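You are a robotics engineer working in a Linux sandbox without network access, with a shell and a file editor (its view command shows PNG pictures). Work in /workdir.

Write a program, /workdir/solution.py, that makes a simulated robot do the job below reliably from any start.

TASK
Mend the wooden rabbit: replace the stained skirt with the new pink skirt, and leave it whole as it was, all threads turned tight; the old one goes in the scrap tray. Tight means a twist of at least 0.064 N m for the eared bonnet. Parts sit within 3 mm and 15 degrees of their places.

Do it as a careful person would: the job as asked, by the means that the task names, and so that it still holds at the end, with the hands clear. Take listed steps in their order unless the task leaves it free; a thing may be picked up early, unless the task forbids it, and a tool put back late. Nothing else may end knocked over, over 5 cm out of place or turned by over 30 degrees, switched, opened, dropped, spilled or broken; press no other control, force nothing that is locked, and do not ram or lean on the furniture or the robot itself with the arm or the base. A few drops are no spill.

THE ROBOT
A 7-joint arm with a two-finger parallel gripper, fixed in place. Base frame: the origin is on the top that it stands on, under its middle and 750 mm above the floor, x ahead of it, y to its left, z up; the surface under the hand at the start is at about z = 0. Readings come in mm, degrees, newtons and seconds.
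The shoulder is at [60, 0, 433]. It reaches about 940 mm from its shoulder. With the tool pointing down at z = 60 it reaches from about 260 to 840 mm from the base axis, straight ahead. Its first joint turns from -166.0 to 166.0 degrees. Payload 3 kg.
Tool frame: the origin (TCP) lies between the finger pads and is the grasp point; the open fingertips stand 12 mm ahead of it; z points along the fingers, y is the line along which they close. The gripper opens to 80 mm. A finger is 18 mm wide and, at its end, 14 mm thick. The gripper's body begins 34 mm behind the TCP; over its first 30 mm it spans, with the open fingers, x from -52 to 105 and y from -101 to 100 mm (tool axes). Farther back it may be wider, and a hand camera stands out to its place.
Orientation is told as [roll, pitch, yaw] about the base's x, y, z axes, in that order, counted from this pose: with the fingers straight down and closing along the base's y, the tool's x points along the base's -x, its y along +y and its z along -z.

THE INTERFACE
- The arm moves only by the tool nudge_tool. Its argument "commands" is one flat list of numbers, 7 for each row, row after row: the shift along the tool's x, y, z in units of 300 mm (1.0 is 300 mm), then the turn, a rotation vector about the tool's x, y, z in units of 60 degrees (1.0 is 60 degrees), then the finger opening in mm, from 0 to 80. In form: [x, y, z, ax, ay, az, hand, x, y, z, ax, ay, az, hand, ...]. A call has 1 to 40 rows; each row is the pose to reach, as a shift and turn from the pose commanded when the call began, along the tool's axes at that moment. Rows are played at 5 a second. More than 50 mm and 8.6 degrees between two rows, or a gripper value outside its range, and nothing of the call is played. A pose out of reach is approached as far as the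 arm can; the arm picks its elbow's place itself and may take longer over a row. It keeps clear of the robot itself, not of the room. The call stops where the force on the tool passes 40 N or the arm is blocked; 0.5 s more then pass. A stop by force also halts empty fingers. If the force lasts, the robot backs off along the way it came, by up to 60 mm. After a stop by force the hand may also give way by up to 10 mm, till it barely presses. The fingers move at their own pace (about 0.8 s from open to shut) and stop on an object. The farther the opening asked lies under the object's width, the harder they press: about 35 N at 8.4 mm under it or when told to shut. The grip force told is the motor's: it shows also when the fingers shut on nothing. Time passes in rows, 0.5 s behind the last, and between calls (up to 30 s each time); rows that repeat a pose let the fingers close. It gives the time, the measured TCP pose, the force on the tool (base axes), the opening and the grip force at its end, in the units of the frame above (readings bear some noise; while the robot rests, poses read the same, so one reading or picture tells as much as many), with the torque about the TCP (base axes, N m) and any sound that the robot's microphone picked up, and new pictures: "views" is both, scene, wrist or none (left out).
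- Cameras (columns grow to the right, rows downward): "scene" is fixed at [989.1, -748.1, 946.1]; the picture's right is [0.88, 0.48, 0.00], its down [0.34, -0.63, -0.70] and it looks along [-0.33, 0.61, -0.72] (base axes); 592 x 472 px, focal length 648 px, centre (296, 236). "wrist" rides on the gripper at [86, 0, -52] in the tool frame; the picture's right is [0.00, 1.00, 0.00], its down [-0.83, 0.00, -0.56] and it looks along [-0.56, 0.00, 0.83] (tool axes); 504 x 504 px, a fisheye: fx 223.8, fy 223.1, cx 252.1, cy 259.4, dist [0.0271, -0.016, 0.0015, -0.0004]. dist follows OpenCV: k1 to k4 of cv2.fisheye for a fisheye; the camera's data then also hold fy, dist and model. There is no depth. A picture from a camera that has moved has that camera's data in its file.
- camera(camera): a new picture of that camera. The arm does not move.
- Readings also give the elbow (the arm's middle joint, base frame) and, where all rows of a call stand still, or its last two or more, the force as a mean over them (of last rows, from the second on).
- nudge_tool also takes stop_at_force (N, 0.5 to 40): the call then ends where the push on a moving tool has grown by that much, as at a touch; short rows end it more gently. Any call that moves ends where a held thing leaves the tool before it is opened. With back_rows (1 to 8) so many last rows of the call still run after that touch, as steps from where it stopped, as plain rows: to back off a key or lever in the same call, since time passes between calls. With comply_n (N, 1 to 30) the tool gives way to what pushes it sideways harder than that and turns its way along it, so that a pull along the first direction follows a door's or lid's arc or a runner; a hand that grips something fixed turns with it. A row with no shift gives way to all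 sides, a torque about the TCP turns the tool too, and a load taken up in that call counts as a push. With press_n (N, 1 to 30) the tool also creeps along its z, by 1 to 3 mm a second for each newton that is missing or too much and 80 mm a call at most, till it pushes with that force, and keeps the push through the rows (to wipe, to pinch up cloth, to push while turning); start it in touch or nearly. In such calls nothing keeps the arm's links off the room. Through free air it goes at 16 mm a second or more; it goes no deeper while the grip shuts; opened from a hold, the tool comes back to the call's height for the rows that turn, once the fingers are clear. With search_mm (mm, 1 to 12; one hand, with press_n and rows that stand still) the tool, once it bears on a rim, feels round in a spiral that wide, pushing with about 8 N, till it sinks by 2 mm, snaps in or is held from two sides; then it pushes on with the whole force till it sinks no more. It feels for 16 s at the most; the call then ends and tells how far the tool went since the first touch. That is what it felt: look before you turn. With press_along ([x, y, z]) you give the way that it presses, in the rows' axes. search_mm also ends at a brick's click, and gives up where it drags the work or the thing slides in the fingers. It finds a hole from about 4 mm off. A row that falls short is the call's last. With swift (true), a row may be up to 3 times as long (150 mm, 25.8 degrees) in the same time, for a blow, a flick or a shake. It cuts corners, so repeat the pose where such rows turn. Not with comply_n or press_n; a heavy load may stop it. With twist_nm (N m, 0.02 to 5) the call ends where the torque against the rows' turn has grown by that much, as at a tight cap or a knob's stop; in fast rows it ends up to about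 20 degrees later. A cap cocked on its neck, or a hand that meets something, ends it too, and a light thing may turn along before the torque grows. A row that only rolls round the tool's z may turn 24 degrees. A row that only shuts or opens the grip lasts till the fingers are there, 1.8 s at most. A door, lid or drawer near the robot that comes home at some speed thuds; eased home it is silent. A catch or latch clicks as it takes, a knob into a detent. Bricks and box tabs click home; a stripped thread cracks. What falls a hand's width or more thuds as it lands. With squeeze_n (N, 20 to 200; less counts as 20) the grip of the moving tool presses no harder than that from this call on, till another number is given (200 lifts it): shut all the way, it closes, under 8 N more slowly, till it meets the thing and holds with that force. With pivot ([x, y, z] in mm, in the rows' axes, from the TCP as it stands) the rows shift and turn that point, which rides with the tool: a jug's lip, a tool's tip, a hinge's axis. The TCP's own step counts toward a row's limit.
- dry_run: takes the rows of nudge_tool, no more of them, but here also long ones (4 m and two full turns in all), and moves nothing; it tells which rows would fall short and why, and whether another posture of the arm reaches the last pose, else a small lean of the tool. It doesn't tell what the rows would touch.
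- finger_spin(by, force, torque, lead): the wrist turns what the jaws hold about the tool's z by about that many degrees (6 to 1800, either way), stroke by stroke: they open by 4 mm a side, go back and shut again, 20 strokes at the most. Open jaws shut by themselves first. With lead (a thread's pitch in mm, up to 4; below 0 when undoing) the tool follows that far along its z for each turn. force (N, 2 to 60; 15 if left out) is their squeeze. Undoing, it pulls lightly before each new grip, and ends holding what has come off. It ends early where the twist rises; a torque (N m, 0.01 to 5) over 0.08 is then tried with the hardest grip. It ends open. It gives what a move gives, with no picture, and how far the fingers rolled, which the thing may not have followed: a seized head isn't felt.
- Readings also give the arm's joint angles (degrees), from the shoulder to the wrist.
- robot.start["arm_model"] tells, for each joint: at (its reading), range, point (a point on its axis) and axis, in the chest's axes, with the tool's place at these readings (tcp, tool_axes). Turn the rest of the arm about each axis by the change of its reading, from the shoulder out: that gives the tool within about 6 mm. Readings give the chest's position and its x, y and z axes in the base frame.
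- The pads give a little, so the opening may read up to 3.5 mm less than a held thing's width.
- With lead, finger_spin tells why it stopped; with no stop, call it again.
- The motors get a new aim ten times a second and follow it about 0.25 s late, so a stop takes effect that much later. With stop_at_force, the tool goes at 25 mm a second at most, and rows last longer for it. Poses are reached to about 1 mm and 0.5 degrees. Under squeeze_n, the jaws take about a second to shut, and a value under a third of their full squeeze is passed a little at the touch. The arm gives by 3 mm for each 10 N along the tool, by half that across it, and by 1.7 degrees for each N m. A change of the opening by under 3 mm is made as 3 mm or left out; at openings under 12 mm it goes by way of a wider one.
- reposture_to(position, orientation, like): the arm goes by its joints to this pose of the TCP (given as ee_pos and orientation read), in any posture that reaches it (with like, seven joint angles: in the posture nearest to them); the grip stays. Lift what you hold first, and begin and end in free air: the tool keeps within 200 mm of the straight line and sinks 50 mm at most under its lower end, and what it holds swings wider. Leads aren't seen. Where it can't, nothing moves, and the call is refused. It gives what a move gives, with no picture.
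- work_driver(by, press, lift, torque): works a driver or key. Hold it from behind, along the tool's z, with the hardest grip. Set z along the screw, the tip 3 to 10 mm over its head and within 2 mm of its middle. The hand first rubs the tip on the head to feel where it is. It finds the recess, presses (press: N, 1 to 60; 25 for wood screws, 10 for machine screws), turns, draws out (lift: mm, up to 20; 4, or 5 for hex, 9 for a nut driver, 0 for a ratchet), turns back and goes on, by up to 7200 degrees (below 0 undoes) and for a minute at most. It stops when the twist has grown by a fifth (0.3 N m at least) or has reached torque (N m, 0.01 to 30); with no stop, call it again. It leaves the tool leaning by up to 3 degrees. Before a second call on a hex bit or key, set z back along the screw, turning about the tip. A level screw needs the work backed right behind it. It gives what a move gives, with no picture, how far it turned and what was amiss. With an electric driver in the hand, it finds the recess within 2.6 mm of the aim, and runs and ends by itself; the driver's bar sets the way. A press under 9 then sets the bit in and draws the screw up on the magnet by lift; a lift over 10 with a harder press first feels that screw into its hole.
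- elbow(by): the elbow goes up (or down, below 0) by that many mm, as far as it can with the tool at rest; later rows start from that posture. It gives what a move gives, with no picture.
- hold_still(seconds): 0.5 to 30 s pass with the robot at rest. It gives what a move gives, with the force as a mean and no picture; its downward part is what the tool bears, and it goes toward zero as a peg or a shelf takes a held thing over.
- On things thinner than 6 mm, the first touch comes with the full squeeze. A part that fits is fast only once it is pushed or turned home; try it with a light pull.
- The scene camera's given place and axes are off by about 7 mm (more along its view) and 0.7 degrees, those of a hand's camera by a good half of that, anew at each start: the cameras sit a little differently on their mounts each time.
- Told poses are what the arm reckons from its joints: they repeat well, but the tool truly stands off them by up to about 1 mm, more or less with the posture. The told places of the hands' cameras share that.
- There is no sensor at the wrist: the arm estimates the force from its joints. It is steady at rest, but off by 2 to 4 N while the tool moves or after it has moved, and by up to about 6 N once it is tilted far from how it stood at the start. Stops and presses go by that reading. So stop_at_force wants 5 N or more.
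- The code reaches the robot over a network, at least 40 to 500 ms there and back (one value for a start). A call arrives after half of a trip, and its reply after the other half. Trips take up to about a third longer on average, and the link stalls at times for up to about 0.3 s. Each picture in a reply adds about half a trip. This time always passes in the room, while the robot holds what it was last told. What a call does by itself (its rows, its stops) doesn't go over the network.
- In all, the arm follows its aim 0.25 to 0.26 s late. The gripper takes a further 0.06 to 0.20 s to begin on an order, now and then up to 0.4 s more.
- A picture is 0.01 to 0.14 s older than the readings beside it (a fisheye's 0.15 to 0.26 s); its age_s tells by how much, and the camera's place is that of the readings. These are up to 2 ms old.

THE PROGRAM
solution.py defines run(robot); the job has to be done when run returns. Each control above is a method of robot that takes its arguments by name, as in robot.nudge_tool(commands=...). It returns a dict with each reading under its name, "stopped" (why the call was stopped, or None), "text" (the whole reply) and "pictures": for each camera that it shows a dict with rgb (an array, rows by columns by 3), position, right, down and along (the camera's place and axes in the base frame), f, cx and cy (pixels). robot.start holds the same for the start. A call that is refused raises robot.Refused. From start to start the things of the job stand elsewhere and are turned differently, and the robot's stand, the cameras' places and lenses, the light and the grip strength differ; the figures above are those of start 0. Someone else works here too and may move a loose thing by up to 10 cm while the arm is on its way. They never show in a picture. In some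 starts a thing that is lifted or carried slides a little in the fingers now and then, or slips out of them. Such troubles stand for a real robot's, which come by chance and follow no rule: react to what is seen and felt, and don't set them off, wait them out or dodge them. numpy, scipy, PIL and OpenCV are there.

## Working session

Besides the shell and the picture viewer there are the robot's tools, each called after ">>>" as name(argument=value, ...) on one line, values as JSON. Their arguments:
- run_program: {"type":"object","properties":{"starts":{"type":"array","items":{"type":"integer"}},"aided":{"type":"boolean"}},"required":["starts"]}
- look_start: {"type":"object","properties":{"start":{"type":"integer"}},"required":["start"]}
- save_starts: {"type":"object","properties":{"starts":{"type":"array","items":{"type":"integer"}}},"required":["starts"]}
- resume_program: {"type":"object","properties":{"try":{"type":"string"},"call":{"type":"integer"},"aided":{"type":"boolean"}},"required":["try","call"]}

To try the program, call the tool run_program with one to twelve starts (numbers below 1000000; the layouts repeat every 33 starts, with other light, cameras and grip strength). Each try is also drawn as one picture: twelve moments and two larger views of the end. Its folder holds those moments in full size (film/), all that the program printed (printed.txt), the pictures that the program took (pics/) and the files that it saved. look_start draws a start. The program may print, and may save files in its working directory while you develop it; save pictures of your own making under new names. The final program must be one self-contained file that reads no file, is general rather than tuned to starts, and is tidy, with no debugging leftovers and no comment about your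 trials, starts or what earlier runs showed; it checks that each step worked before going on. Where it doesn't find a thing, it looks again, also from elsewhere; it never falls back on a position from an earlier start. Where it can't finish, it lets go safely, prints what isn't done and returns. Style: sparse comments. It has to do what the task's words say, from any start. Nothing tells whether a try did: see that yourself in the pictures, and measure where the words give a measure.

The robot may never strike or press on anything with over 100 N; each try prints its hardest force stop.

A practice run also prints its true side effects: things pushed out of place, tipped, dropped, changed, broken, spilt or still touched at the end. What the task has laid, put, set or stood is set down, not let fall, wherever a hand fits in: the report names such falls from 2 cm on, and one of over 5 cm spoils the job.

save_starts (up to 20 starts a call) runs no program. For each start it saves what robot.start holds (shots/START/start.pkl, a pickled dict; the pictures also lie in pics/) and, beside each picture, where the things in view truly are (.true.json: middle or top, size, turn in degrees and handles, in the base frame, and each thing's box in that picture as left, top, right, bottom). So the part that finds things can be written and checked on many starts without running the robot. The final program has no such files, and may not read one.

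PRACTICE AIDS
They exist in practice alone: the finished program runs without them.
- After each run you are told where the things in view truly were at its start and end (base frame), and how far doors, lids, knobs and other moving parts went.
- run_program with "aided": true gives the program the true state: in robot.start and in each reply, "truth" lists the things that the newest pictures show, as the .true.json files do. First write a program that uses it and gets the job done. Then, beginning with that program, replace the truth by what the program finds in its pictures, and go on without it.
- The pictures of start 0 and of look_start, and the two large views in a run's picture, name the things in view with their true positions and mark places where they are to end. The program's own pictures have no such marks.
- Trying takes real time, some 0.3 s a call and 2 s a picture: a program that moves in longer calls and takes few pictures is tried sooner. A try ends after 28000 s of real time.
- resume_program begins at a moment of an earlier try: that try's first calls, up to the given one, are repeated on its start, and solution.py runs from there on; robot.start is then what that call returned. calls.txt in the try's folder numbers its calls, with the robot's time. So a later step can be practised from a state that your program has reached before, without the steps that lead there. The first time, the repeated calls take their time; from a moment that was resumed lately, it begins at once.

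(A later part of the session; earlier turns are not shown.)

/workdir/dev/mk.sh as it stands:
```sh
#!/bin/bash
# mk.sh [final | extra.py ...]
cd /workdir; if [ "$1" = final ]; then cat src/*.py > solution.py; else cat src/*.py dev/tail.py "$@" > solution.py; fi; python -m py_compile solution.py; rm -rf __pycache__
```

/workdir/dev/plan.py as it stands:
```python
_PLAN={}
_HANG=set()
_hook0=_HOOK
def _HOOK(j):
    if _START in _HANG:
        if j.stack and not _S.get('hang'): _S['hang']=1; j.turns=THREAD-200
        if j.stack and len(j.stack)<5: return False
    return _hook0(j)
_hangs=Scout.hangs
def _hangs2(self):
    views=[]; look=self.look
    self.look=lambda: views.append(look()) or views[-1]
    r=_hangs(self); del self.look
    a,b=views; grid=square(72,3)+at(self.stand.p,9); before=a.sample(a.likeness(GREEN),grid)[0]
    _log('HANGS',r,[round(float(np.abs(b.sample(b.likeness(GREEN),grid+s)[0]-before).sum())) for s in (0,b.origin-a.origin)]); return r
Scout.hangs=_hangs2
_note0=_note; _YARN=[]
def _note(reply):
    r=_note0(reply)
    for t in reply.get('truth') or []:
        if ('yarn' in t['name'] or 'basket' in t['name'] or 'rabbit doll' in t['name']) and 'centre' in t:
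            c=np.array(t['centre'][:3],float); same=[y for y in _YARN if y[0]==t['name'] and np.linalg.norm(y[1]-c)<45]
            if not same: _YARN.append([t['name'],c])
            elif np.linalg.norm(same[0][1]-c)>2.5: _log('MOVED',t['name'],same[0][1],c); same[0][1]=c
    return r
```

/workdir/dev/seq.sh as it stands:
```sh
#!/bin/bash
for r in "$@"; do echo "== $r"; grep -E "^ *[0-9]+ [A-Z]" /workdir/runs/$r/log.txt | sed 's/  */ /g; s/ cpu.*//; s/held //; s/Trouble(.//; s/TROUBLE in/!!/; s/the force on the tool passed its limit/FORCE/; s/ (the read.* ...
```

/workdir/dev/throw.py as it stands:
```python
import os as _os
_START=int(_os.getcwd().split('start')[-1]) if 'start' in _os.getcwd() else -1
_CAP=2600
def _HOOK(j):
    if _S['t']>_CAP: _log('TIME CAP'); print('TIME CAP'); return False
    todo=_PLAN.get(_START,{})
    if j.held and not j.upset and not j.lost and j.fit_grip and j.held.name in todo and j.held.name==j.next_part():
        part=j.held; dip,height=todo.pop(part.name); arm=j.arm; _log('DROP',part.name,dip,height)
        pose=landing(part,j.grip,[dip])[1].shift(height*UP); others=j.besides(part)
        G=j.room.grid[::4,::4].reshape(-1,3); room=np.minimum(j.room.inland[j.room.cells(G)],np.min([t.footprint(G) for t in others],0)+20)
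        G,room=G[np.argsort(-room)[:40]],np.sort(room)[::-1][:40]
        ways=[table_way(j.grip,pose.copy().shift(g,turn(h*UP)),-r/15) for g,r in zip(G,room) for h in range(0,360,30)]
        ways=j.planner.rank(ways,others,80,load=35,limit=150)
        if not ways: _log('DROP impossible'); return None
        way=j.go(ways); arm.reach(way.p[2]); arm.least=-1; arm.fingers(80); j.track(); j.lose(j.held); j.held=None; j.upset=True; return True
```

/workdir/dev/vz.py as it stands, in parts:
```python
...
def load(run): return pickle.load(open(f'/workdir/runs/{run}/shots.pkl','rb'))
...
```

View /workdir/runs/060_start239/film.png

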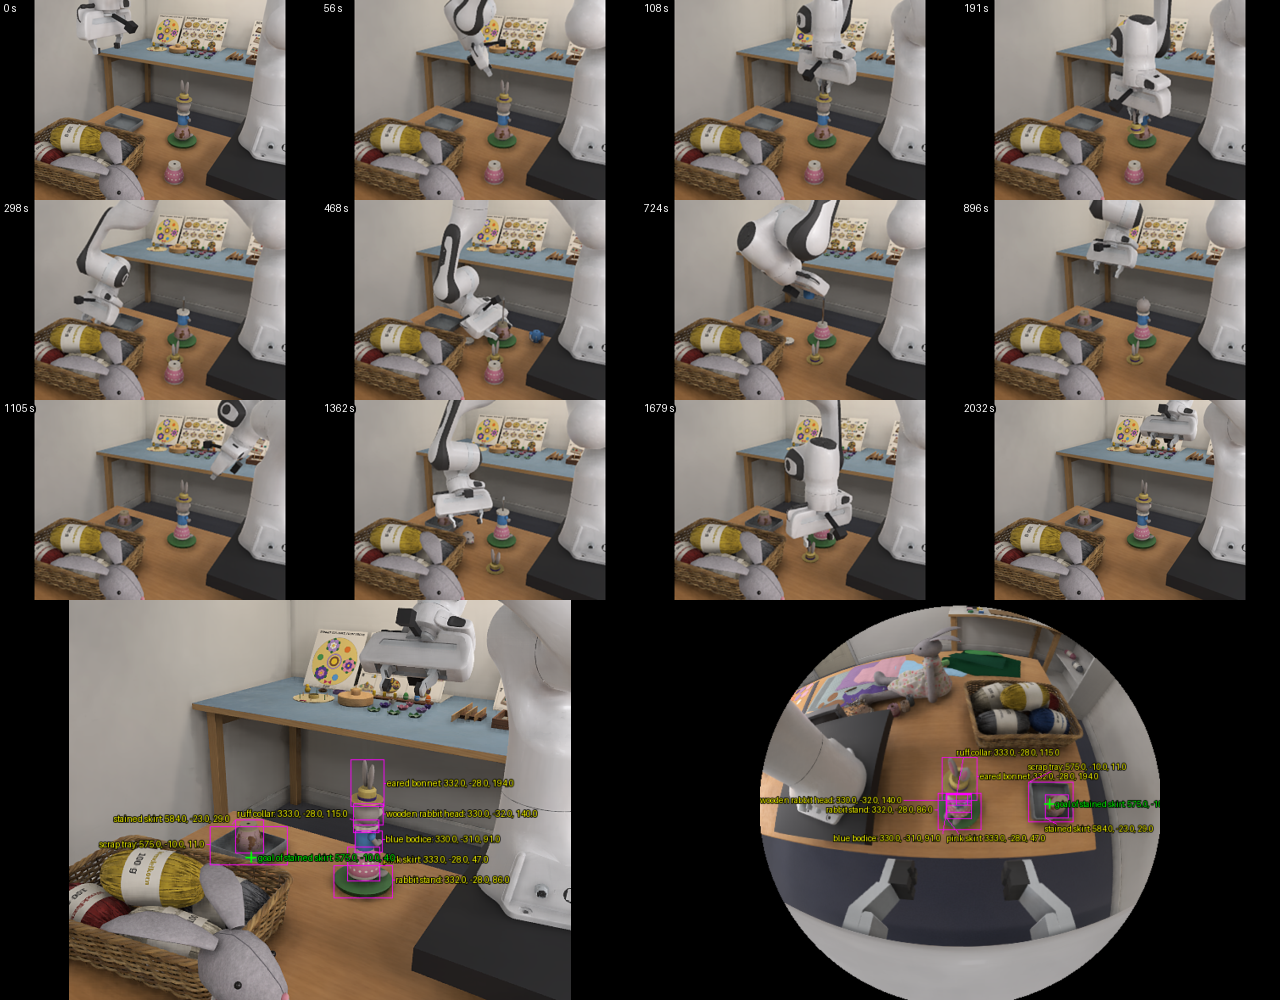

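```bash
cd /workdir; python - <<'E'
import json,glob,numpy as np
for r in ('060_start239',):
    last=None
    for f in sorted(glob.glob(f'runs/{r}/pics/*_wrist.json'),key=lambda f:int(f.split('/')[-1].split('_')[0])):
        j=json.load(open(f)); n=f.split('/')[-1].split('_')[0]
        if int(n)>480: print(n,[int(x) for x in j['position']],end='; ')
E
echo; awk '{t=$2; if (t-p>12) print $0, "gap", t-p; p=t}' runs/060_start239/calls.txt | head -40; head -3 runs/060_start239/calls.txt; grep -vc "nudge_tool$\|camera$\|hold_still$\|reposture_to$" runs/060_start239/calls.txt;  grep -v "nudge_tool$\|camera$\|hold_still$\|reposture_to$" runs/060_start239/calls.txt | head
```

```text
488 [678, 138, 238]; 499 [344, -12, 305]; 503 [307, -73, 303]; 518 [333, -208, 300]; 521 [424, 125, 300]; 525 [513, -29, 300]; 528 [389, 66, 428]; 533 [316, 167, 201]; 537 [316, 167, 146]; 545 [316, 167, 202]; 556 [359, -35, 269]; 560 [416, -51, 270]; 604 [334, -210, 300]; 611 [333, 149, 300]; 614 [513, -28, 300]; 617 [332, -138, 428]; 624 [358, -18, 269]; 628 [413, 6, 269]; 641 [334, -209, 300]; 647 [334, 150, 300]; 650 [514, -29, 300]; 653 [334, -139, 429]; 661 [357, -41, 269]; 665 [413, -65, 269]; 704 [312, -114, 268]; 707 [298, -110, 269]; 712 [358, -41, 269]; 722 [196, 138, 203]; 731 [195, 136, 204]; 735 [490, 60, 299]; 739 [243, 125, 300]; 743 [244, -185, 300]; 746 [429, -84, 428]; 750 [363, 6, 315]; 754 [320, -48, 314]; 762 [364, 6, 314]; 768 [409, 59, 246]; 778 [413, 55, 248]; 782 [379, -18, 314]; 786 [311, -34, 315]; 794 [379, -17, 315]; 798 [393, -64, 243]; 807 [399, -67, 245]; 811 [356, 20, 316]; 815 [328, -44, 316]; 824 [355, 19, 316]; 828 [355, 18, 316]; 832 [327, -45, 316]; 848 [407, -73, 247]; 852 [407, -73, 168]; 860 [406, -72, 248]; 864 [376, -15, 313]; 868 [312, -37, 315]; 885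 [411, 59, 247]; 889 [411, 58, 175]; 897 [411, 58, 247]; 903 [362, 4, 314]; 907 [318, -50, 313]; 923 [424, 126, 300]; 927 [244, -185, 300]; 930 [514, -29, 300]; 933 [389, 66, 428]; 939 [194, 138, 202]; 943 [193, 138, 146]; 951 [279, 232, 428]; 955 [279, -116, 413]; 958 [374, 68, 429]; 961 [383, -29, 225]; 966 [402, 226, 170]; 973 [202, 150, 150]; 977 [484, 82, 170]; 982 [220, 102, 157]; 986 [221, 101, 101]; 994 [220, 100, 157]; 1006 [511, 60, 157]; 1016 [545, 36, 428]; 1021 [354, -73, 428]; 1025 [449, 91, 428]; 1028 [449, -149, 225]; 1033 [450, 146, 170]; 1038 [615, -18, 170]; 1041 [567, 49, 150]; 1046 [394, -86, 202]; 1050 [395, -87, 145]; 1058 [395, -86, 201]; 1077 [358, -40, 269]; 1081 [412, -63, 270]; 1120 [425, 126, 300]; 1126 [244, -185, 300]; 1129 [491, -119, 300]; 1132 [279, 65, 428]; 1139 [358, -22, 269]; 1143 [418, -6, 269]; 1156 [334, -209, 300]; 1162 [334, 150, 299]; 1165 [514, -28, 300]; 1168 [334, -139, 428]; 
25 49.4 s reposture_to gap 17.3
276 555.8 s nudge_tool gap 12.3
1 0.4 s camera
2 3.6 s reposture_to
3 4.7 s hold_still
0
```

```bash
cd /workdir; dev/mk.sh dev/throw.py dev/plan.py
```

```text
(no output)
```

>>> run_program(starts=[241,274,393,243,239,240,244,245], aided=true)

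```text
start 241: the program ran to its end; ended at 1175 s after 672 calls; force stops 0; side effects: none; picture: runs/062_start241/film.png
truly, at the start (base frame, mm): rabbit stand middle [342.0, -2.0, 86.0], turned -36.0 degrees; pink skirt middle [172.0, 69.0, 25.0], turned -104.0 degrees; blue bodice middle [340.0, -5.0, 91.0], turned -36.0 degrees; ruff collar middle [342.0, -2.0, 115.0], turned -36.0 degrees; wooden rabbit head middle [340.0, -5.0, 140.0], turned -36.0 degrees; eared bonnet middle [342.0, -2.0, 194.0], turned -36.0 degrees; stained skirt middle [342.0, -2.0, 47.0], turned -36.0 degrees; scrap tray top [525.0, -10.0, 4.0], turned 0.0 degrees
truly, at the end (base frame, mm): rabbit stand middle [342.0, -3.0, 86.0], turned -47.0 degrees; pink skirt middle [342.0, -3.0, 47.0], turned -149.0 degrees; blue bodice middle [340.0, -6.0, 91.0], turned -47.0 degrees; ruff collar middle [343.0, -3.0, 115.0], turned -43.0 degrees; wooden rabbit head middle [340.0, -6.0, 140.0], turned -48.0 degrees; eared bonnet middle [342.0, -3.0, 194.0], turned -48.0 degrees; stained skirt middle [524.0, -14.0, 29.0], turned -116.0 degrees; scrap tray top [525.0, -10.0, 4.0], turned 0.0 degrees; scrap tray middle [525.0, -10.0, 11.0], turned 0.0 degrees; ball of yarn middle [467.0, 270.0, 104.0], turned -160.0 degrees; ball of yarn middle [401.0, 202.0, 49.0], turned -173.0 degrees; ball of yarn middle [553.0, 223.0, 55.0], turned 9.0 degrees; wicker basket middle [470.0, 260.0, 43.0], turned -172.0 degrees; ball of yarn middle [386.0, 313.0, 53.0], turned 20.0 degrees; ball of yarn middle [537.0, 330.0, 48.0], turned 176.0 degrees
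truly, parts that move: doll ear turns from -60 (shut) to 60 (open) degrees: 0.1 at the start, 0.1 to 0.1 on the way, 0.1 at the end; doll ear turns from -60 (shut) to 60 (open) degrees: 0.1 at the start, 0.1 to 0.1 on the way, 0.1 at the end; far doll arm turns from -40 (shut) to 170 (open) degrees: 0 at the start, 0 to 0 on the way, 0 at the end; doll ear turns from -60 (shut) to 60 (open) degrees: 0.1 at the start, 0.1 to 0.1 on the way, 0.1 at the end; near doll arm turns from -40 (shut) to 170 (open) degrees: 0 at the start, 0 to 0 on the way, 0 at the end
Setback: the stained skirt is not where it was.
Setback: a pose was out of reach.
Setback: a pose was out of reach.

start 274: the program ran to its end; ended at 1073 s after 581 calls; force stops 0; side effects: none; picture: runs/062_start274/film.png
truly, at the start (base frame, mm): rabbit stand middle [342.0, -2.0, 86.0], turned -36.0 degrees; pink skirt middle [172.0, 69.0, 25.0], turned -104.0 degrees; blue bodice middle [340.0, -5.0, 91.0], turned -36.0 degrees; ruff collar middle [342.0, -2.0, 115.0], turned -36.0 degrees; wooden rabbit head middle [340.0, -5.0, 140.0], turned -36.0 degrees; eared bonnet middle [342.0, -2.0, 194.0], turned -36.0 degrees; stained skirt middle [342.0, -2.0, 47.0], turned -36.0 degrees; scrap tray top [525.0, -10.0, 4.0], turned 0.0 degrees; ball of yarn middle [467.0, 270.0, 104.0], turned -160.0 degrees; ball of yarn middle [401.0, 202.0, 49.0], turned -173.0 degrees; ball of yarn middle [553.0, 223.0, 55.0], turned 9.0 degrees; wicker basket middle [470.0, 260.0, 43.0], turned -172.0 degrees; ball of yarn middle [386.0, 313.0, 53.0], turned 20.0 degrees; scrap tray middle [525.0, -10.0, 11.0], turned 0.0 degrees; ball of yarn middle [537.0, 330.0, 48.0], turned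 176.0 degrees
truly, at the end (base frame, mm): rabbit stand middle [343.0, 0.0, 86.0], turned -46.0 degrees; pink skirt middle [343.0, 0.0, 47.0], turned -155.0 degrees; blue bodice middle [340.0, -3.0, 91.0], turned -47.0 degrees; ruff collar middle [344.0, 0.0, 115.0], turned -47.0 degrees; wooden rabbit head middle [341.0, -3.0, 140.0], turned -47.0 degrees; eared bonnet middle [343.0, 0.0, 194.0], turned -48.0 degrees; stained skirt middle [513.0, -26.0, 29.0], turned -171.0 degrees; scrap tray top [525.0, -10.0, 4.0], turned 0.0 degrees; ball of yarn middle [467.0, 270.0, 104.0], turned -160.0 degrees; ball of yarn middle [401.0, 202.0, 49.0], turned -173.0 degrees; ball of yarn middle [553.0, 223.0, 55.0], turned 9.0 degrees; doll ear middle [237.0, 381.0, 224.0], turned to 0.1 degrees (shut -60.0, open 60.0); wicker basket middle [470.0, 260.0, 43.0], turned -172.0 degrees; ball of yarn middle [386.0, 313.0, 53.0], turned 20.0 degrees; ball of yarn middle [537.0, 330.0, 48.0], turned 176.0 degrees; scrap tray middle [525.0, -10.0, 11.0], turned 0.0 degrees
truly, parts that move: doll ear turns from -60 (shut) to 60 (open) degrees: 0.1 at the start, 0.1 to 0.1 on the way, 0.1 at the end; far doll arm turns from -40 (shut) to 170 (open) degrees: 0 at the start, 0 to 0 on the way, 0 at the end; doll ear turns from -60 (shut) to 60 (open) degrees: 0.1 at the start, 0.1 to 0.1 on the way, 0.1 at the end; doll ear turns from -60 (shut) to 60 (open) degrees: 0.1 at the start, 0.1 to 0.1 on the way, 0.1 at the end

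start 393: the program ran to its end; ended at 1603 s after 834 calls; force stops 0; side effects: none; picture: runs/062_start393/film.png
truly, at the start (base frame, mm): rabbit stand middle [298.0, -76.0, 86.0], turned -10.0 degrees; pink skirt middle [271.0, 37.0, 25.0], turned -109.0 degrees; blue bodice middle [297.0, -80.0, 91.0], turned -10.0 degrees; ruff collar middle [298.0, -76.0, 115.0], turned -10.0 degrees; wooden rabbit head middle [297.0, -80.0, 140.0], turned -10.0 degrees; eared bonnet middle [298.0, -76.0, 194.0], turned -10.0 degrees; stained skirt middle [298.0, -76.0, 47.0], turned -10.0 degrees; scrap tray top [525.0, -10.0, 4.0], turned 0.0 degrees; doll ear middle [237.0, 381.0, 224.0], turned to 0.1 degrees (shut -60.0, open 60.0); doll ear middle [240.0, 454.0, 224.0], turned to 0.1 degrees (shut -60.0, open 60.0); ball of yarn middle [467.0, 270.0, 104.0], turned -160.0 degrees; ball of yarn middle [401.0, 202.0, 49.0], turned -173.0 degrees; ball of yarn middle [386.0, 313.0, 53.0], turned 20.0 degrees; far doll arm middle [191.0, 353.0, 67.0], turned to 0.0 degrees (shut -40.0, open 170.0); felt rabbit doll middle [190.0, 420.0, 106.0], turned 180.0 degrees; wicker basket middle [470.0, 260.0, 43.0], turned -172.0 degrees
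truly, at the end (base frame, mm): rabbit stand middle [298.0, -75.0, 86.0], turned -20.0 degrees; pink skirt middle [298.0, -75.0, 47.0], turned -122.0 degrees; blue bodice middle [297.0, -79.0, 91.0], turned -21.0 degrees; ruff collar middle [298.0, -75.0, 115.0], turned -21.0 degrees; wooden rabbit head middle [297.0, -78.0, 140.0], turned -23.0 degrees; eared bonnet middle [298.0, -75.0, 194.0], turned -22.0 degrees; stained skirt middle [515.0, 2.0, 29.0], turned -149.0 degrees; scrap tray top [525.0, -10.0, 4.0], turned 0.0 degrees
truly, parts that move: doll ear turns from -60 (shut) to 60 (open) degrees: 0.1 at the start, 0.1 to 0.1 on the way, 0.1 at the end; doll ear turns from -60 (shut) to 60 (open) degrees: 0.1 at the start, 0.1 to 0.1 on the way, 0.1 at the end; far doll arm turns from -40 (shut) to 170 (open) degrees: 0 at the start, 0 to 0 on the way, 0 at the end; doll ear turns from -60 (shut) to 60 (open) degrees: 0.1 at the start, 0.1 to 0.1 on the way, 0.1 at the end
Setback: the part slipped in the fingers.
Setback: the part slipped in the fingers.
Setback: the part slipped in the fingers.

start 243: the program ran to its end; ended at 1154 s after 647 calls; force stops 0; side effects: none; picture: runs/062_start243/film.png
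truly, at the start (base frame, mm): rabbit stand middle [716.0, -28.0, 86.0], turned 85.0 degrees; pink skirt middle [596.0, -4.0, 25.0], turned 35.0 degrees; blue bodice middle [720.0, -29.0, 91.0], turned 85.0 degrees; ruff collar middle [716.0, -28.0, 115.0], turned 85.0 degrees; wooden rabbit head middle [720.0, -29.0, 140.0], turned 85.0 degrees; eared bonnet middle [716.0, -28.0, 194.0], turned 85.0 degrees; stained skirt middle [716.0, -28.0, 47.0], turned 85.0 degrees; scrap tray top [660.0, 125.0, 4.0], turned 90.0 degrees; doll ear middle [269.0, -163.0, 224.0], turned to 0.1 degrees (shut -60.0, open 60.0); doll ear middle [195.0, -161.0, 224.0], turned to 0.1 degrees (shut -60.0, open 60.0); felt rabbit doll middle [230.0, -211.0, 106.0], turned -90.0 degrees; far doll arm middle [297.0, -209.0, 67.0], turned to 0.0 degrees (shut -40.0, open 170.0); doll skirt middle [227.0, -235.0, 50.0], its own corners [[177.0, -216.0, 6.0], [168.0, -348.0, 36.0], [268.0, -344.0, 33.0], [278.0, -169.0, 11.0]], 49% lying open; grey ribbon roll middle [310.0, -285.0, 20.0], turned -90.0 degrees; lace roll middle [335.0, -299.0, 18.0], turned -90.0 degrees; pink ribbon roll middle [351.0, -336.0, 19.0], turned -90.0 degrees
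truly, at the end (base frame, mm): rabbit stand middle [718.0, -18.0, 86.0], turned 81.0 degrees; pink skirt middle [718.0, -19.0, 47.0], turned -85.0 degrees; blue bodice middle [721.0, -19.0, 91.0], turned 80.0 degrees; ruff collar middle [717.0, -18.0, 115.0], turned 80.0 degrees; wooden rabbit head middle [721.0, -19.0, 140.0], turned 78.0 degrees; eared bonnet middle [718.0, -18.0, 194.0], turned 80.0 degrees; stained skirt middle [653.0, 119.0, 29.0], turned 38.0 degrees; scrap tray top [660.0, 125.0, 4.0], turned 90.0 degrees; scrap tray middle [660.0, 125.0, 11.0], turned 90.0 degrees; ball of yarn middle [427.0, 153.0, 55.0], turned 99.0 degrees; ball of yarn middle [379.0, 67.0, 104.0], turned -70.0 degrees; ball of yarn middle [448.0, 1.0, 49.0], turned -83.0 degrees
truly, parts that move: doll ear turns from -60 (shut) to 60 (open) degrees: 0.1 at the start, 0.1 to 0.1 on the way, 0.1 at the end; doll ear turns from -60 (shut) to 60 (open) degrees: 0.1 at the start, 0.1 to 0.1 on the way, 0.1 at the end; far doll arm turns from -40 (shut) to 170 (open) degrees: 0 at the start, 0 to 0 on the way, 0 at the end; doll ear turns from -60 (shut) to 60 (open) degrees: 0.1 at the start, 0.1 to 0.1 on the way, 0.1 at the end; doll leg turns from -12 (shut) to 85 (open) degrees: -0.1 at the start, -0.1 to -0.1 on the way, -0.1 at the end
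Setback: the part slipped in the fingers.

start 239: the program ran to its end; ended at 1100 s after 595 calls; force stops 0; side effects: none; picture: runs/062_start239/film.png
truly, at the start (base frame, mm): rabbit stand middle [332.0, -31.0, 86.0], turned -16.0 degrees; pink skirt middle [261.0, 160.0, 25.0], turned 66.0 degrees; blue bodice middle [331.0, -34.0, 91.0], turned -16.0 degrees; ruff collar middle [332.0, -31.0, 115.0], turned -16.0 degrees; wooden rabbit head middle [331.0, -34.0, 140.0], turned -16.0 degrees; eared bonnet middle [332.0, -31.0, 194.0], turned -16.0 degrees; stained skirt middle [332.0, -31.0, 47.0], turned -16.0 degrees; scrap tray top [575.0, -10.0, 4.0], turned 0.0 degrees; ball of yarn middle [517.0, 270.0, 104.0], turned -160.0 degrees; ball of yarn middle [603.0, 223.0, 55.0], turned 9.0 degrees; ball of yarn middle [451.0, 202.0, 49.0], turned -173.0 degrees; wicker basket middle [520.0, 260.0, 43.0], turned -172.0 degrees; scrap tray middle [575.0, -10.0, 11.0], turned 0.0 degrees; ball of yarn middle [436.0, 313.0, 53.0], turned 20.0 degrees; ball of yarn middle [587.0, 330.0, 48.0], turned 176.0 degrees; doll ear middle [287.0, 381.0, 224.0], turned to 0.1 degrees (shut -60.0, open 60.0)
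truly, at the end (base frame, mm): rabbit stand middle [332.0, -31.0, 86.0], turned -25.0 degrees; pink skirt middle [332.0, -31.0, 47.0], turned 59.0 degrees; blue bodice middle [331.0, -34.0, 91.0], turned -25.0 degrees; ruff collar middle [333.0, -31.0, 115.0], turned -24.0 degrees; wooden rabbit head middle [332.0, -34.0, 140.0], turned -25.0 degrees; eared bonnet middle [332.0, -31.0, 194.0], turned -26.0 degrees; stained skirt middle [585.0, -24.0, 29.0], turned -66.0 degrees; scrap tray top [575.0, -10.0, 4.0], turned 0.0 degrees; scrap tray middle [575.0, -10.0, 11.0], turned 0.0 degrees
truly, parts that move: doll ear turns from -60 (shut) to 60 (open) degrees: 0.1 at the start, 0.1 to 0.1 on the way, 0.1 at the end; doll ear turns from -60 (shut) to 60 (open) degrees: 0.1 at the start, 0.1 to 0.1 on the way, 0.1 at the end; doll ear turns from -60 (shut) to 60 (open) degrees: 0.1 at the start, 0.1 to 0.1 on the way, 0.1 at the end; far doll arm turns from -40 (shut) to 170 (open) degrees: 0 at the start, 0 to 0 on the way, 0 at the end

start 240: the program ran to its end; ended at 1004 s after 551 calls; force stops 0; side effects: none; picture: runs/062_start240/film.png
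truly, at the start (base frame, mm): rabbit stand middle [679.0, -62.0, 86.0], turned 149.0 degrees; pink skirt middle [682.0, -215.0, 25.0], turned 62.0 degrees; blue bodice middle [681.0, -59.0, 91.0], turned 149.0 degrees; ruff collar middle [679.0, -62.0, 115.0], turned 149.0 degrees; wooden rabbit head middle [681.0, -59.0, 140.0], turned 149.0 degrees; eared bonnet middle [679.0, -62.0, 194.0], turned 149.0 degrees; stained skirt middle [679.0, -62.0, 47.0], turned 149.0 degrees; scrap tray top [660.0, 125.0, 4.0], turned 90.0 degrees; doll ear middle [269.0, -163.0, 224.0], turned to 0.1 degrees (shut -60.0, open 60.0); ball of yarn middle [379.0, 67.0, 104.0], turned -70.0 degrees; doll ear middle [195.0, -161.0, 224.0], turned to 0.1 degrees (shut -60.0, open 60.0); ball of yarn middle [448.0, 1.0, 49.0], turned -83.0 degrees; ball of yarn middle [337.0, -14.0, 53.0], turned 110.0 degrees; far doll arm middle [297.0, -209.0, 67.0], turned to 0.0 degrees (shut -40.0, open 170.0); wicker basket middle [390.0, 70.0, 43.0], turned -82.0 degrees; ball of yarn middle [427.0, 153.0, 55.0], turned 99.0 degrees
truly, at the end (base frame, mm): rabbit stand middle [680.0, -64.0, 86.0], turned 138.0 degrees; pink skirt middle [680.0, -64.0, 47.0], turned 104.0 degrees; blue bodice middle [682.0, -61.0, 91.0], turned 138.0 degrees; ruff collar middle [680.0, -65.0, 115.0], turned 138.0 degrees; wooden rabbit head middle [682.0, -62.0, 140.0], turned 140.0 degrees; eared bonnet middle [680.0, -64.0, 194.0], turned 141.0 degrees; stained skirt middle [656.0, 126.0, 29.0], turned -173.0 degrees; scrap tray top [660.0, 125.0, 4.0], turned 90.0 degrees; ball of yarn middle [448.0, 1.0, 49.0], turned -83.0 degrees; scrap tray middle [660.0, 125.0, 11.0], turned 90.0 degrees;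 ball of yarn middle [379.0, 67.0, 104.0], turned -70.0 degrees
truly, parts that move: doll ear turns from -60 (shut) to 60 (open) degrees: 0.1 at the start, 0.1 to 0.1 on the way, 0.1 at the end; doll ear turns from -60 (shut) to 60 (open) degrees: 0.1 at the start, 0.1 to 0.1 on the way, 0.1 at the end; far doll arm turns from -40 (shut) to 170 (open) degrees: 0 at the start, 0 to 0 on the way, 0 at the end; doll ear turns from -60 (shut) to 60 (open) degrees: 0.1 at the start, 0.1 to 0.1 on the way, 0.1 at the end; doll leg turns from -12 (shut) to 85 (open) degrees: -0.1 at the start, -0.1 to -0.1 on the way, -0.1 at the end

start 244: the program ran to its end; ended at 1053 s after 592 calls; force stops 1, the hardest at 40 N; side effects: none; picture: runs/062_start244/film.png
truly, at the start (base frame, mm): rabbit stand middle [405.0, 10.0, 86.0], turned -39.0 degrees; pink skirt middle [216.0, -70.0, 25.0], turned 156.0 degrees; blue bodice middle [402.0, 7.0, 91.0], turned -39.0 degrees; ruff collar middle [405.0, 10.0, 115.0], turned -39.0 degrees; wooden rabbit head middle [402.0, 7.0, 140.0], turned -39.0 degrees; eared bonnet middle [405.0, 10.0, 194.0], turned -39.0 degrees; stained skirt middle [405.0, 10.0, 47.0], turned -39.0 degrees; scrap tray top [575.0, -10.0, 4.0], turned 0.0 degrees; ball of yarn middle [517.0, 270.0, 104.0], turned -160.0 degrees; doll ear middle [287.0, 381.0, 224.0], turned to 0.1 degrees (shut -60.0, open 60.0); ball of yarn middle [436.0, 313.0, 53.0], turned 20.0 degrees; ball of yarn middle [451.0, 202.0, 49.0], turned -173.0 degrees; ball of yarn middle [587.0, 330.0, 48.0], turned 176.0 degrees; wicker basket middle [520.0, 260.0, 43.0], turned -172.0 degrees; ball of yarn middle [603.0, 223.0, 55.0], turned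 9.0 degrees; far doll arm middle [241.0, 353.0, 67.0], turned to 0.0 degrees (shut -40.0, open 170.0)
truly, at the end (base frame, mm): rabbit stand middle [405.0, 10.0, 86.0], turned -48.0 degrees; pink skirt middle [405.0, 9.0, 47.0], turned 151.0 degrees; blue bodice middle [403.0, 7.0, 91.0], turned -46.0 degrees; ruff collar middle [405.0, 10.0, 115.0], turned -45.0 degrees; wooden rabbit head middle [403.0, 7.0, 140.0], turned -46.0 degrees; eared bonnet middle [405.0, 10.0, 194.0], turned -49.0 degrees; stained skirt middle [581.0, -15.0, 29.0], turned -41.0 degrees; scrap tray top [575.0, -10.0, 4.0], turned 0.0 degrees; scrap tray middle [575.0, -10.0, 11.0], turned 0.0 degrees; ball of yarn middle [451.0, 202.0, 49.0], turned -173.0 degrees
truly, parts that move: doll ear turns from -60 (shut) to 60 (open) degrees: 0.1 at the start, 0.1 to 0.1 on the way, 0.1 at the end; far doll arm turns from -40 (shut) to 170 (open) degrees: 0 at the start, 0 to 0 on the way, 0 at the end; doll ear turns from -60 (shut) to 60 (open) degrees: 0.1 at the start, 0.1 to 0.1 on the way, 0.1 at the end; doll ear turns from -60 (shut) to 60 (open) degrees: 0.1 at the start, 0.1 to 0.1 on the way, 0.1 at the end; doll leg turns from -12 (shut) to 85 (open) degrees: -0.1 at the start, -0.1 to -0.1 on the way, -0.1 at the end

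start 245: the program ran to its end; ended at 1034 s after 563 calls; force stops 0; side effects: none; picture: runs/062_start245/film.png
truly, at the start (base frame, mm): rabbit stand middle [701.0, -180.0, 86.0], turned 71.0 degrees; pink skirt middle [654.0, -34.0, 25.0], turned 14.0 degrees; blue bodice middle [705.0, -181.0, 91.0], turned 71.0 degrees; ruff collar middle [701.0, -180.0, 115.0], turned 71.0 degrees; wooden rabbit head middle [705.0, -181.0, 140.0], turned 71.0 degrees; eared bonnet middle [701.0, -180.0, 194.0], turned 71.0 degrees; stained skirt middle [701.0, -180.0, 47.0], turned 71.0 degrees; scrap tray top [660.0, 125.0, 4.0], turned 90.0 degrees; ball of yarn middle [379.0, 67.0, 104.0], turned -70.0 degrees; ball of yarn middle [427.0, 153.0, 55.0], turned 99.0 degrees; ball of yarn middle [320.0, 137.0, 48.0], turned -94.0 degrees; wicker basket middle [390.0, 70.0, 43.0], turned -82.0 degrees; ball of yarn middle [448.0, 1.0, 49.0], turned -83.0 degrees; ball of yarn middle [337.0, -14.0, 53.0], turned 110.0 degrees
truly, at the end (base frame, mm): rabbit stand middle [703.0, -178.0, 86.0], turned 57.0 degrees; pink skirt middle [703.0, -178.0, 47.0], turned 175.0 degrees; blue bodice middle [706.0, -180.0, 91.0], turned 57.0 degrees; ruff collar middle [703.0, -178.0, 115.0], turned 56.0 degrees; wooden rabbit head middle [706.0, -180.0, 140.0], turned 58.0 degrees; eared bonnet middle [703.0, -178.0, 194.0], turned 55.0 degrees; stained skirt middle [647.0, 115.0, 29.0], turned 36.0 degrees; scrap tray top [660.0, 125.0, 4.0], turned 90.0 degrees; doll ear middle [269.0, -163.0, 224.0], turned to 0.1 degrees (shut -60.0, open 60.0); far doll arm middle [297.0, -209.0, 67.0], turned to 0.0 degrees (shut -40.0, open 170.0); ball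 of yarn middle [448.0, 1.0, 49.0], turned -83.0 degrees
truly, parts that move: doll ear turns from -60 (shut) to 60 (open) degrees: 0.1 at the start, 0.1 to 0.1 on the way, 0.1 at the end; doll ear turns from -60 (shut) to 60 (open) degrees: 0.1 at the start, 0.1 to 0.1 on the way, 0.1 at the end; far doll arm turns from -40 (shut) to 170 (open) degrees: 0 at the start, 0 to 0 on the way, 0 at the end; doll ear turns from -60 (shut) to 60 (open) degrees: 0.1 at the start, 0.1 to 0.1 on the way, 0.1 at the end; doll leg turns from -12 (shut) to 85 (open) degrees: -0.1 at the start, -0.1 to -0.1 on the way, -0.1 at the end
```

```bash
cd /workdir; N=1300 dev/seq.sh 062_start241 062_start244 062_start393 062_start243; grep -n "MOVED\|REFUSED" runs/062_*/log.txt | cut -c1-200 | head -20; echo; grep -n "passed its limit\|40 N\|force on the tool p" runs/062_start244/log.txt | cut -c1-220; awk '{ if (match($0,/F \[[^]]*\]/)) { s=substr($0,RSTART+3,RLENGTH-4); split(s,a,","); f=sqrt(a[1]^2+a[2]^2+a[3]^2); if (f>17) print FILENAME, substr($0,1,190)} }' runs/062_start244/log.txt | head
```

```text
== 062_start241
 0 SURVEY; 52 TAKE_OFF bonnet; 152 HANGS False [28, 347]; 159 PARK bonnet; 211 INSPECT; 225 TAKE_OFF head; 254 PARK head; 294 TAKE_OFF collar; 321 PARK collar; 354 TAKE_OFF bodice; 384 PARK bodice; 422 TAKE_OFF old; 455 SCRAP old; 489 !! scrap the old is not where it was'); 496 FIND old; 528 FETCH pink; 560 !! fetch OutOfReach('a pose was out of reac; 565 FETCH pink; 591 !! fetch OutOfReach('a pose was out of reac; 597 FETCH pink; 630 PARK pink; 676 FETCH pink; 699 PUT_ON pink; 743 FETCH bodice; 765 PUT_ON bodice; 813 FETCH collar; 838 PUT_ON collar; 876 FETCH head; 900 PUT_ON head; 944 INSPECT; 959 FETCH bonnet; 983 PUT_ON bonnet; 1106 INSPECT; 1126 TIGHTEN; 1157 INSPECT;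 1175 END;

== 062_start244
 0 SURVEY; 56 TAKE_OFF bonnet; 154 HANGS False [54, 389]; 160 PARK bonnet; 229 INSPECT; 245 TAKE_OFF head; 272 PARK head; 324 TAKE_OFF collar; 351 PARK collar; 391 TAKE_OFF bodice; 419 PARK bodice; 456 TAKE_OFF old; 486 SCRAP old; 515 FETCH pink; 537 PUT_ON pink; 582 FETCH bodice; 604 PUT_ON bodice; 652 FETCH collar; 676 PUT_ON collar; 724 FETCH head; 748 PUT_ON head; 808 INSPECT; 822 FETCH bonnet; 848 PUT_ON bonnet; 986 INSPECT; 1005 TIGHTEN; 1035 INSPECT; 1053 END;

== 062_start393
 0 SURVEY; 60 TAKE_OFF bonnet; 177 HANGS False [47, 324]; 183 PARK bonnet; 233 INSPECT; 253 TAKE_OFF head; 287 PARK head; 364 TAKE_OFF collar; 397 PARK collar; 428 TAKE_OFF bodice; 458 PARK bodice; 492 TAKE_OFF old; 529 SCRAP old; 580 FETCH pink; 615 PARK pink; 672 FETCH pink; 697 !! fetch Slip('the part slipped in the fing; 707 PUT_ON pink; 738 !! thread Slip('the part slipped in the fin; 738 !! put_on Slip('the part slipped in the fin; 741 FIND pink; 751 FETCH bodice; 779 PARK bodice; 807 FIND bodice; 850 FETCH bodice; 890 !! fetch Slip('the part slipped in the fing; 899 FIND bodice; 941 FETCH bodice; 982 PUT_ON bodice; 1041 FETCH collar; 1068 PUT_ON collar; 1106 FETCH head; 1136 PUT_ON head; 1221 INSPECT; 1244 FETCH bonnet; 1274 PARK bonnet; 1319 FIND bonnet; 1366 FETCH bonnet; 1399 PUT_ON bonnet; 1512 INSPECT; 1536 TIGHTEN; 1579 INSPECT; 1602 END;

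== 062_start243
 0 SURVEY; 57 TAKE_OFF bonnet; 155 HANGS False [48, 352]; 161 PARK bonnet; 197 INSPECT; 211 TAKE_OFF head; 239 PARK head; 291 TAKE_OFF collar; 317 PARK collar; 348 TAKE_OFF bodice; 378 PARK bodice; 421 TAKE_OFF old; 454 SCRAP old; 491 FETCH pink; 521 PARK pink; 557 FETCH pink; 582 PUT_ON pink; 622 FETCH bodice; 643 PUT_ON bodice; 695 FETCH collar; 717 PUT_ON collar; 753 FETCH head; 774 !! fetch Slip('the part slipped in the fing; 784 FIND head; 817 FETCH head; 844 PUT_ON head; 895 INSPECT; 915 FETCH bonnet; 940 PUT_ON bonnet; 1037 INSPECT; 1056 TURN_BACK; 1080 INSPECT; 1100 TIGHTEN; 1130 INSPECT; 1154 END;

runs/062_start241/log.txt:334:  537     #285 REFUSED reposture_to it found no way there; nothing moved [ 16.   5.   3. 160.  30.  51. -42.] [ 68.  22. -44. 163.  34.  65. -14.]
runs/062_start241/log.txt:336:  539     #287 REFUSED reposture_to it found no way there; nothing moved [ 43.  13. -21. 162.  32.  58. -28.] [ 68.  22. -44. 163.  34.  65. -14.]
runs/062_start241/log.txt:338:  540     #289 REFUSED reposture_to it found no way there; nothing moved [ 53.  17. -30. 162.  32.  61. -20.] [ 68.  22. -44. 163.  34.  65. -14.]
runs/062_start241/log.txt:340:  541     #291 REFUSED reposture_to it found no way there; nothing moved [ 52.  14. -26. 158.  27.  65. -18.] [ -0.  15.  14. 165.  11.  57.   4.]
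runs/062_start241/log.txt:342:  543     #293 REFUSED reposture_to it found no way there; nothing moved [ 25.  15.  -5. 162.  19.  61.  -7.] [ -0.  15.  14. 165.  11.  57.   4.]
runs/062_start241/log.txt:344:  544     #295 REFUSED reposture_to it found no way there; nothing moved [ 12.  15.   4. 163.  15.  59.  -1.] [ -0.  15.  14. 165.  11.  57.   4.]
runs/062_start241/log.txt:346:  546     #297 REFUSED reposture_to it found no way there; nothing moved [ -6.  14.  25. 163.   4.  54.   5.] [-15.  16.  26. 165.   6.  57.   8.]
runs/062_start241/log.txt:347:  546     #298 REFUSED reposture_to it found no way there; nothing moved [ -6.  14.  25. 163.   4.  54.   5.] [-15.  16.  26. 165.   6.  57.   8.]
runs/062_start241/log.txt:348:  546     #299 REFUSED reposture_to it found no way there; nothing moved [ -6.  14.  25. 163.   4.  54.   5.] [-15.  16.  26. 165.   6.  57.   8.]
runs/062_start241/log.txt:349:  546     #300 REFUSED reposture_to it found no way there; nothing moved [ -6.  14.  25. 163.   4.  54.   5.] [ 28.  15. -10. 164.  19.  59.  -2.]
runs/062_start241/log.txt:351:  548     #302 REFUSED reposture_to it found no way there; nothing moved [ 10.  14.   8. 164.  12.  56.   1.] [ 28.  15. -10. 164.  19.  59.  -2.]
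runs/062_start241/log.txt:353:  549     #304 REFUSED reposture_to it found no way there; nothing moved [ 19.  14.  -1. 164.  16.  57.  -0.] [ 28.  15. -10. 164.  19.  59.  -2.]
runs/062_start241/log.txt:354:  549     #305 REFUSED reposture_to it found no way there; nothing moved [ 19.  14.  -1. 164.  16.  57.  -0.] [ 28.  15. -11. 164.  20.  59.  -3.]
runs/062_start241/log.txt:355:  549     #306 REFUSED reposture_to it found no way there; nothing moved [ 19.  14.  -1. 164.  16.  57.  -0.] [ 28.  15. -11. 164.  20.  59.  -3.]
runs/062_start241/log.txt:356:  549     #307 REFUSED reposture_to it found no way there; nothing moved [ 19.  14.  -1. 164.  16.  57.  -0.] [ 28.  15. -11. 164.  20.  59.  -3.]
runs/062_start241/log.txt:357:  549     #308 REFUSED reposture_to it found no way there; nothing moved [ 19.  14.  -1. 164.  16.  57.  -0.] [ 30.  15. -12. 164.  20.  59.  -3.]
runs/062_start241/log.txt:358:  549     #309 REFUSED reposture_to it found no way there; nothing moved [ 19.  14.  -1. 164.  16.  57.  -0.] [ 30.  15. -12. 164.  20.  59.  -3.]
runs/062_start241/log.txt:359:  549     #310 REFUSED reposture_to it found no way there; nothing moved [ 19.  14.  -1. 164.  16.  57.  -0.] [ 30.  15. -12. 164.  20.  59.  -3.]
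runs/062_start241/log.txt:378:  576     #324 REFUSED reposture_to it found no way there; nothing moved [ 30.  11. -12. 153.  79.  14.  22.] [ 90.  15. -60. 170.  34.  53.  -1.]
runs/062_start241/log.txt:380:  578     #326 REFUSED reposture_to it found no way there; nothing moved [ 57.  12. -33. 162.  56.  33.  11.] [ 90.  15. -60. 170.  34.  53.  -1.]

231:  384     #202 nudge 20 f5 [344.7, -93.2, 15.3] F [-1.2, 0.9, 1.4] Tz -0.08 w 43.2 [-33  41   4 142  51  36  -1] stopped in row 8: the force on the tool passed its limit at 40 N (the 
```

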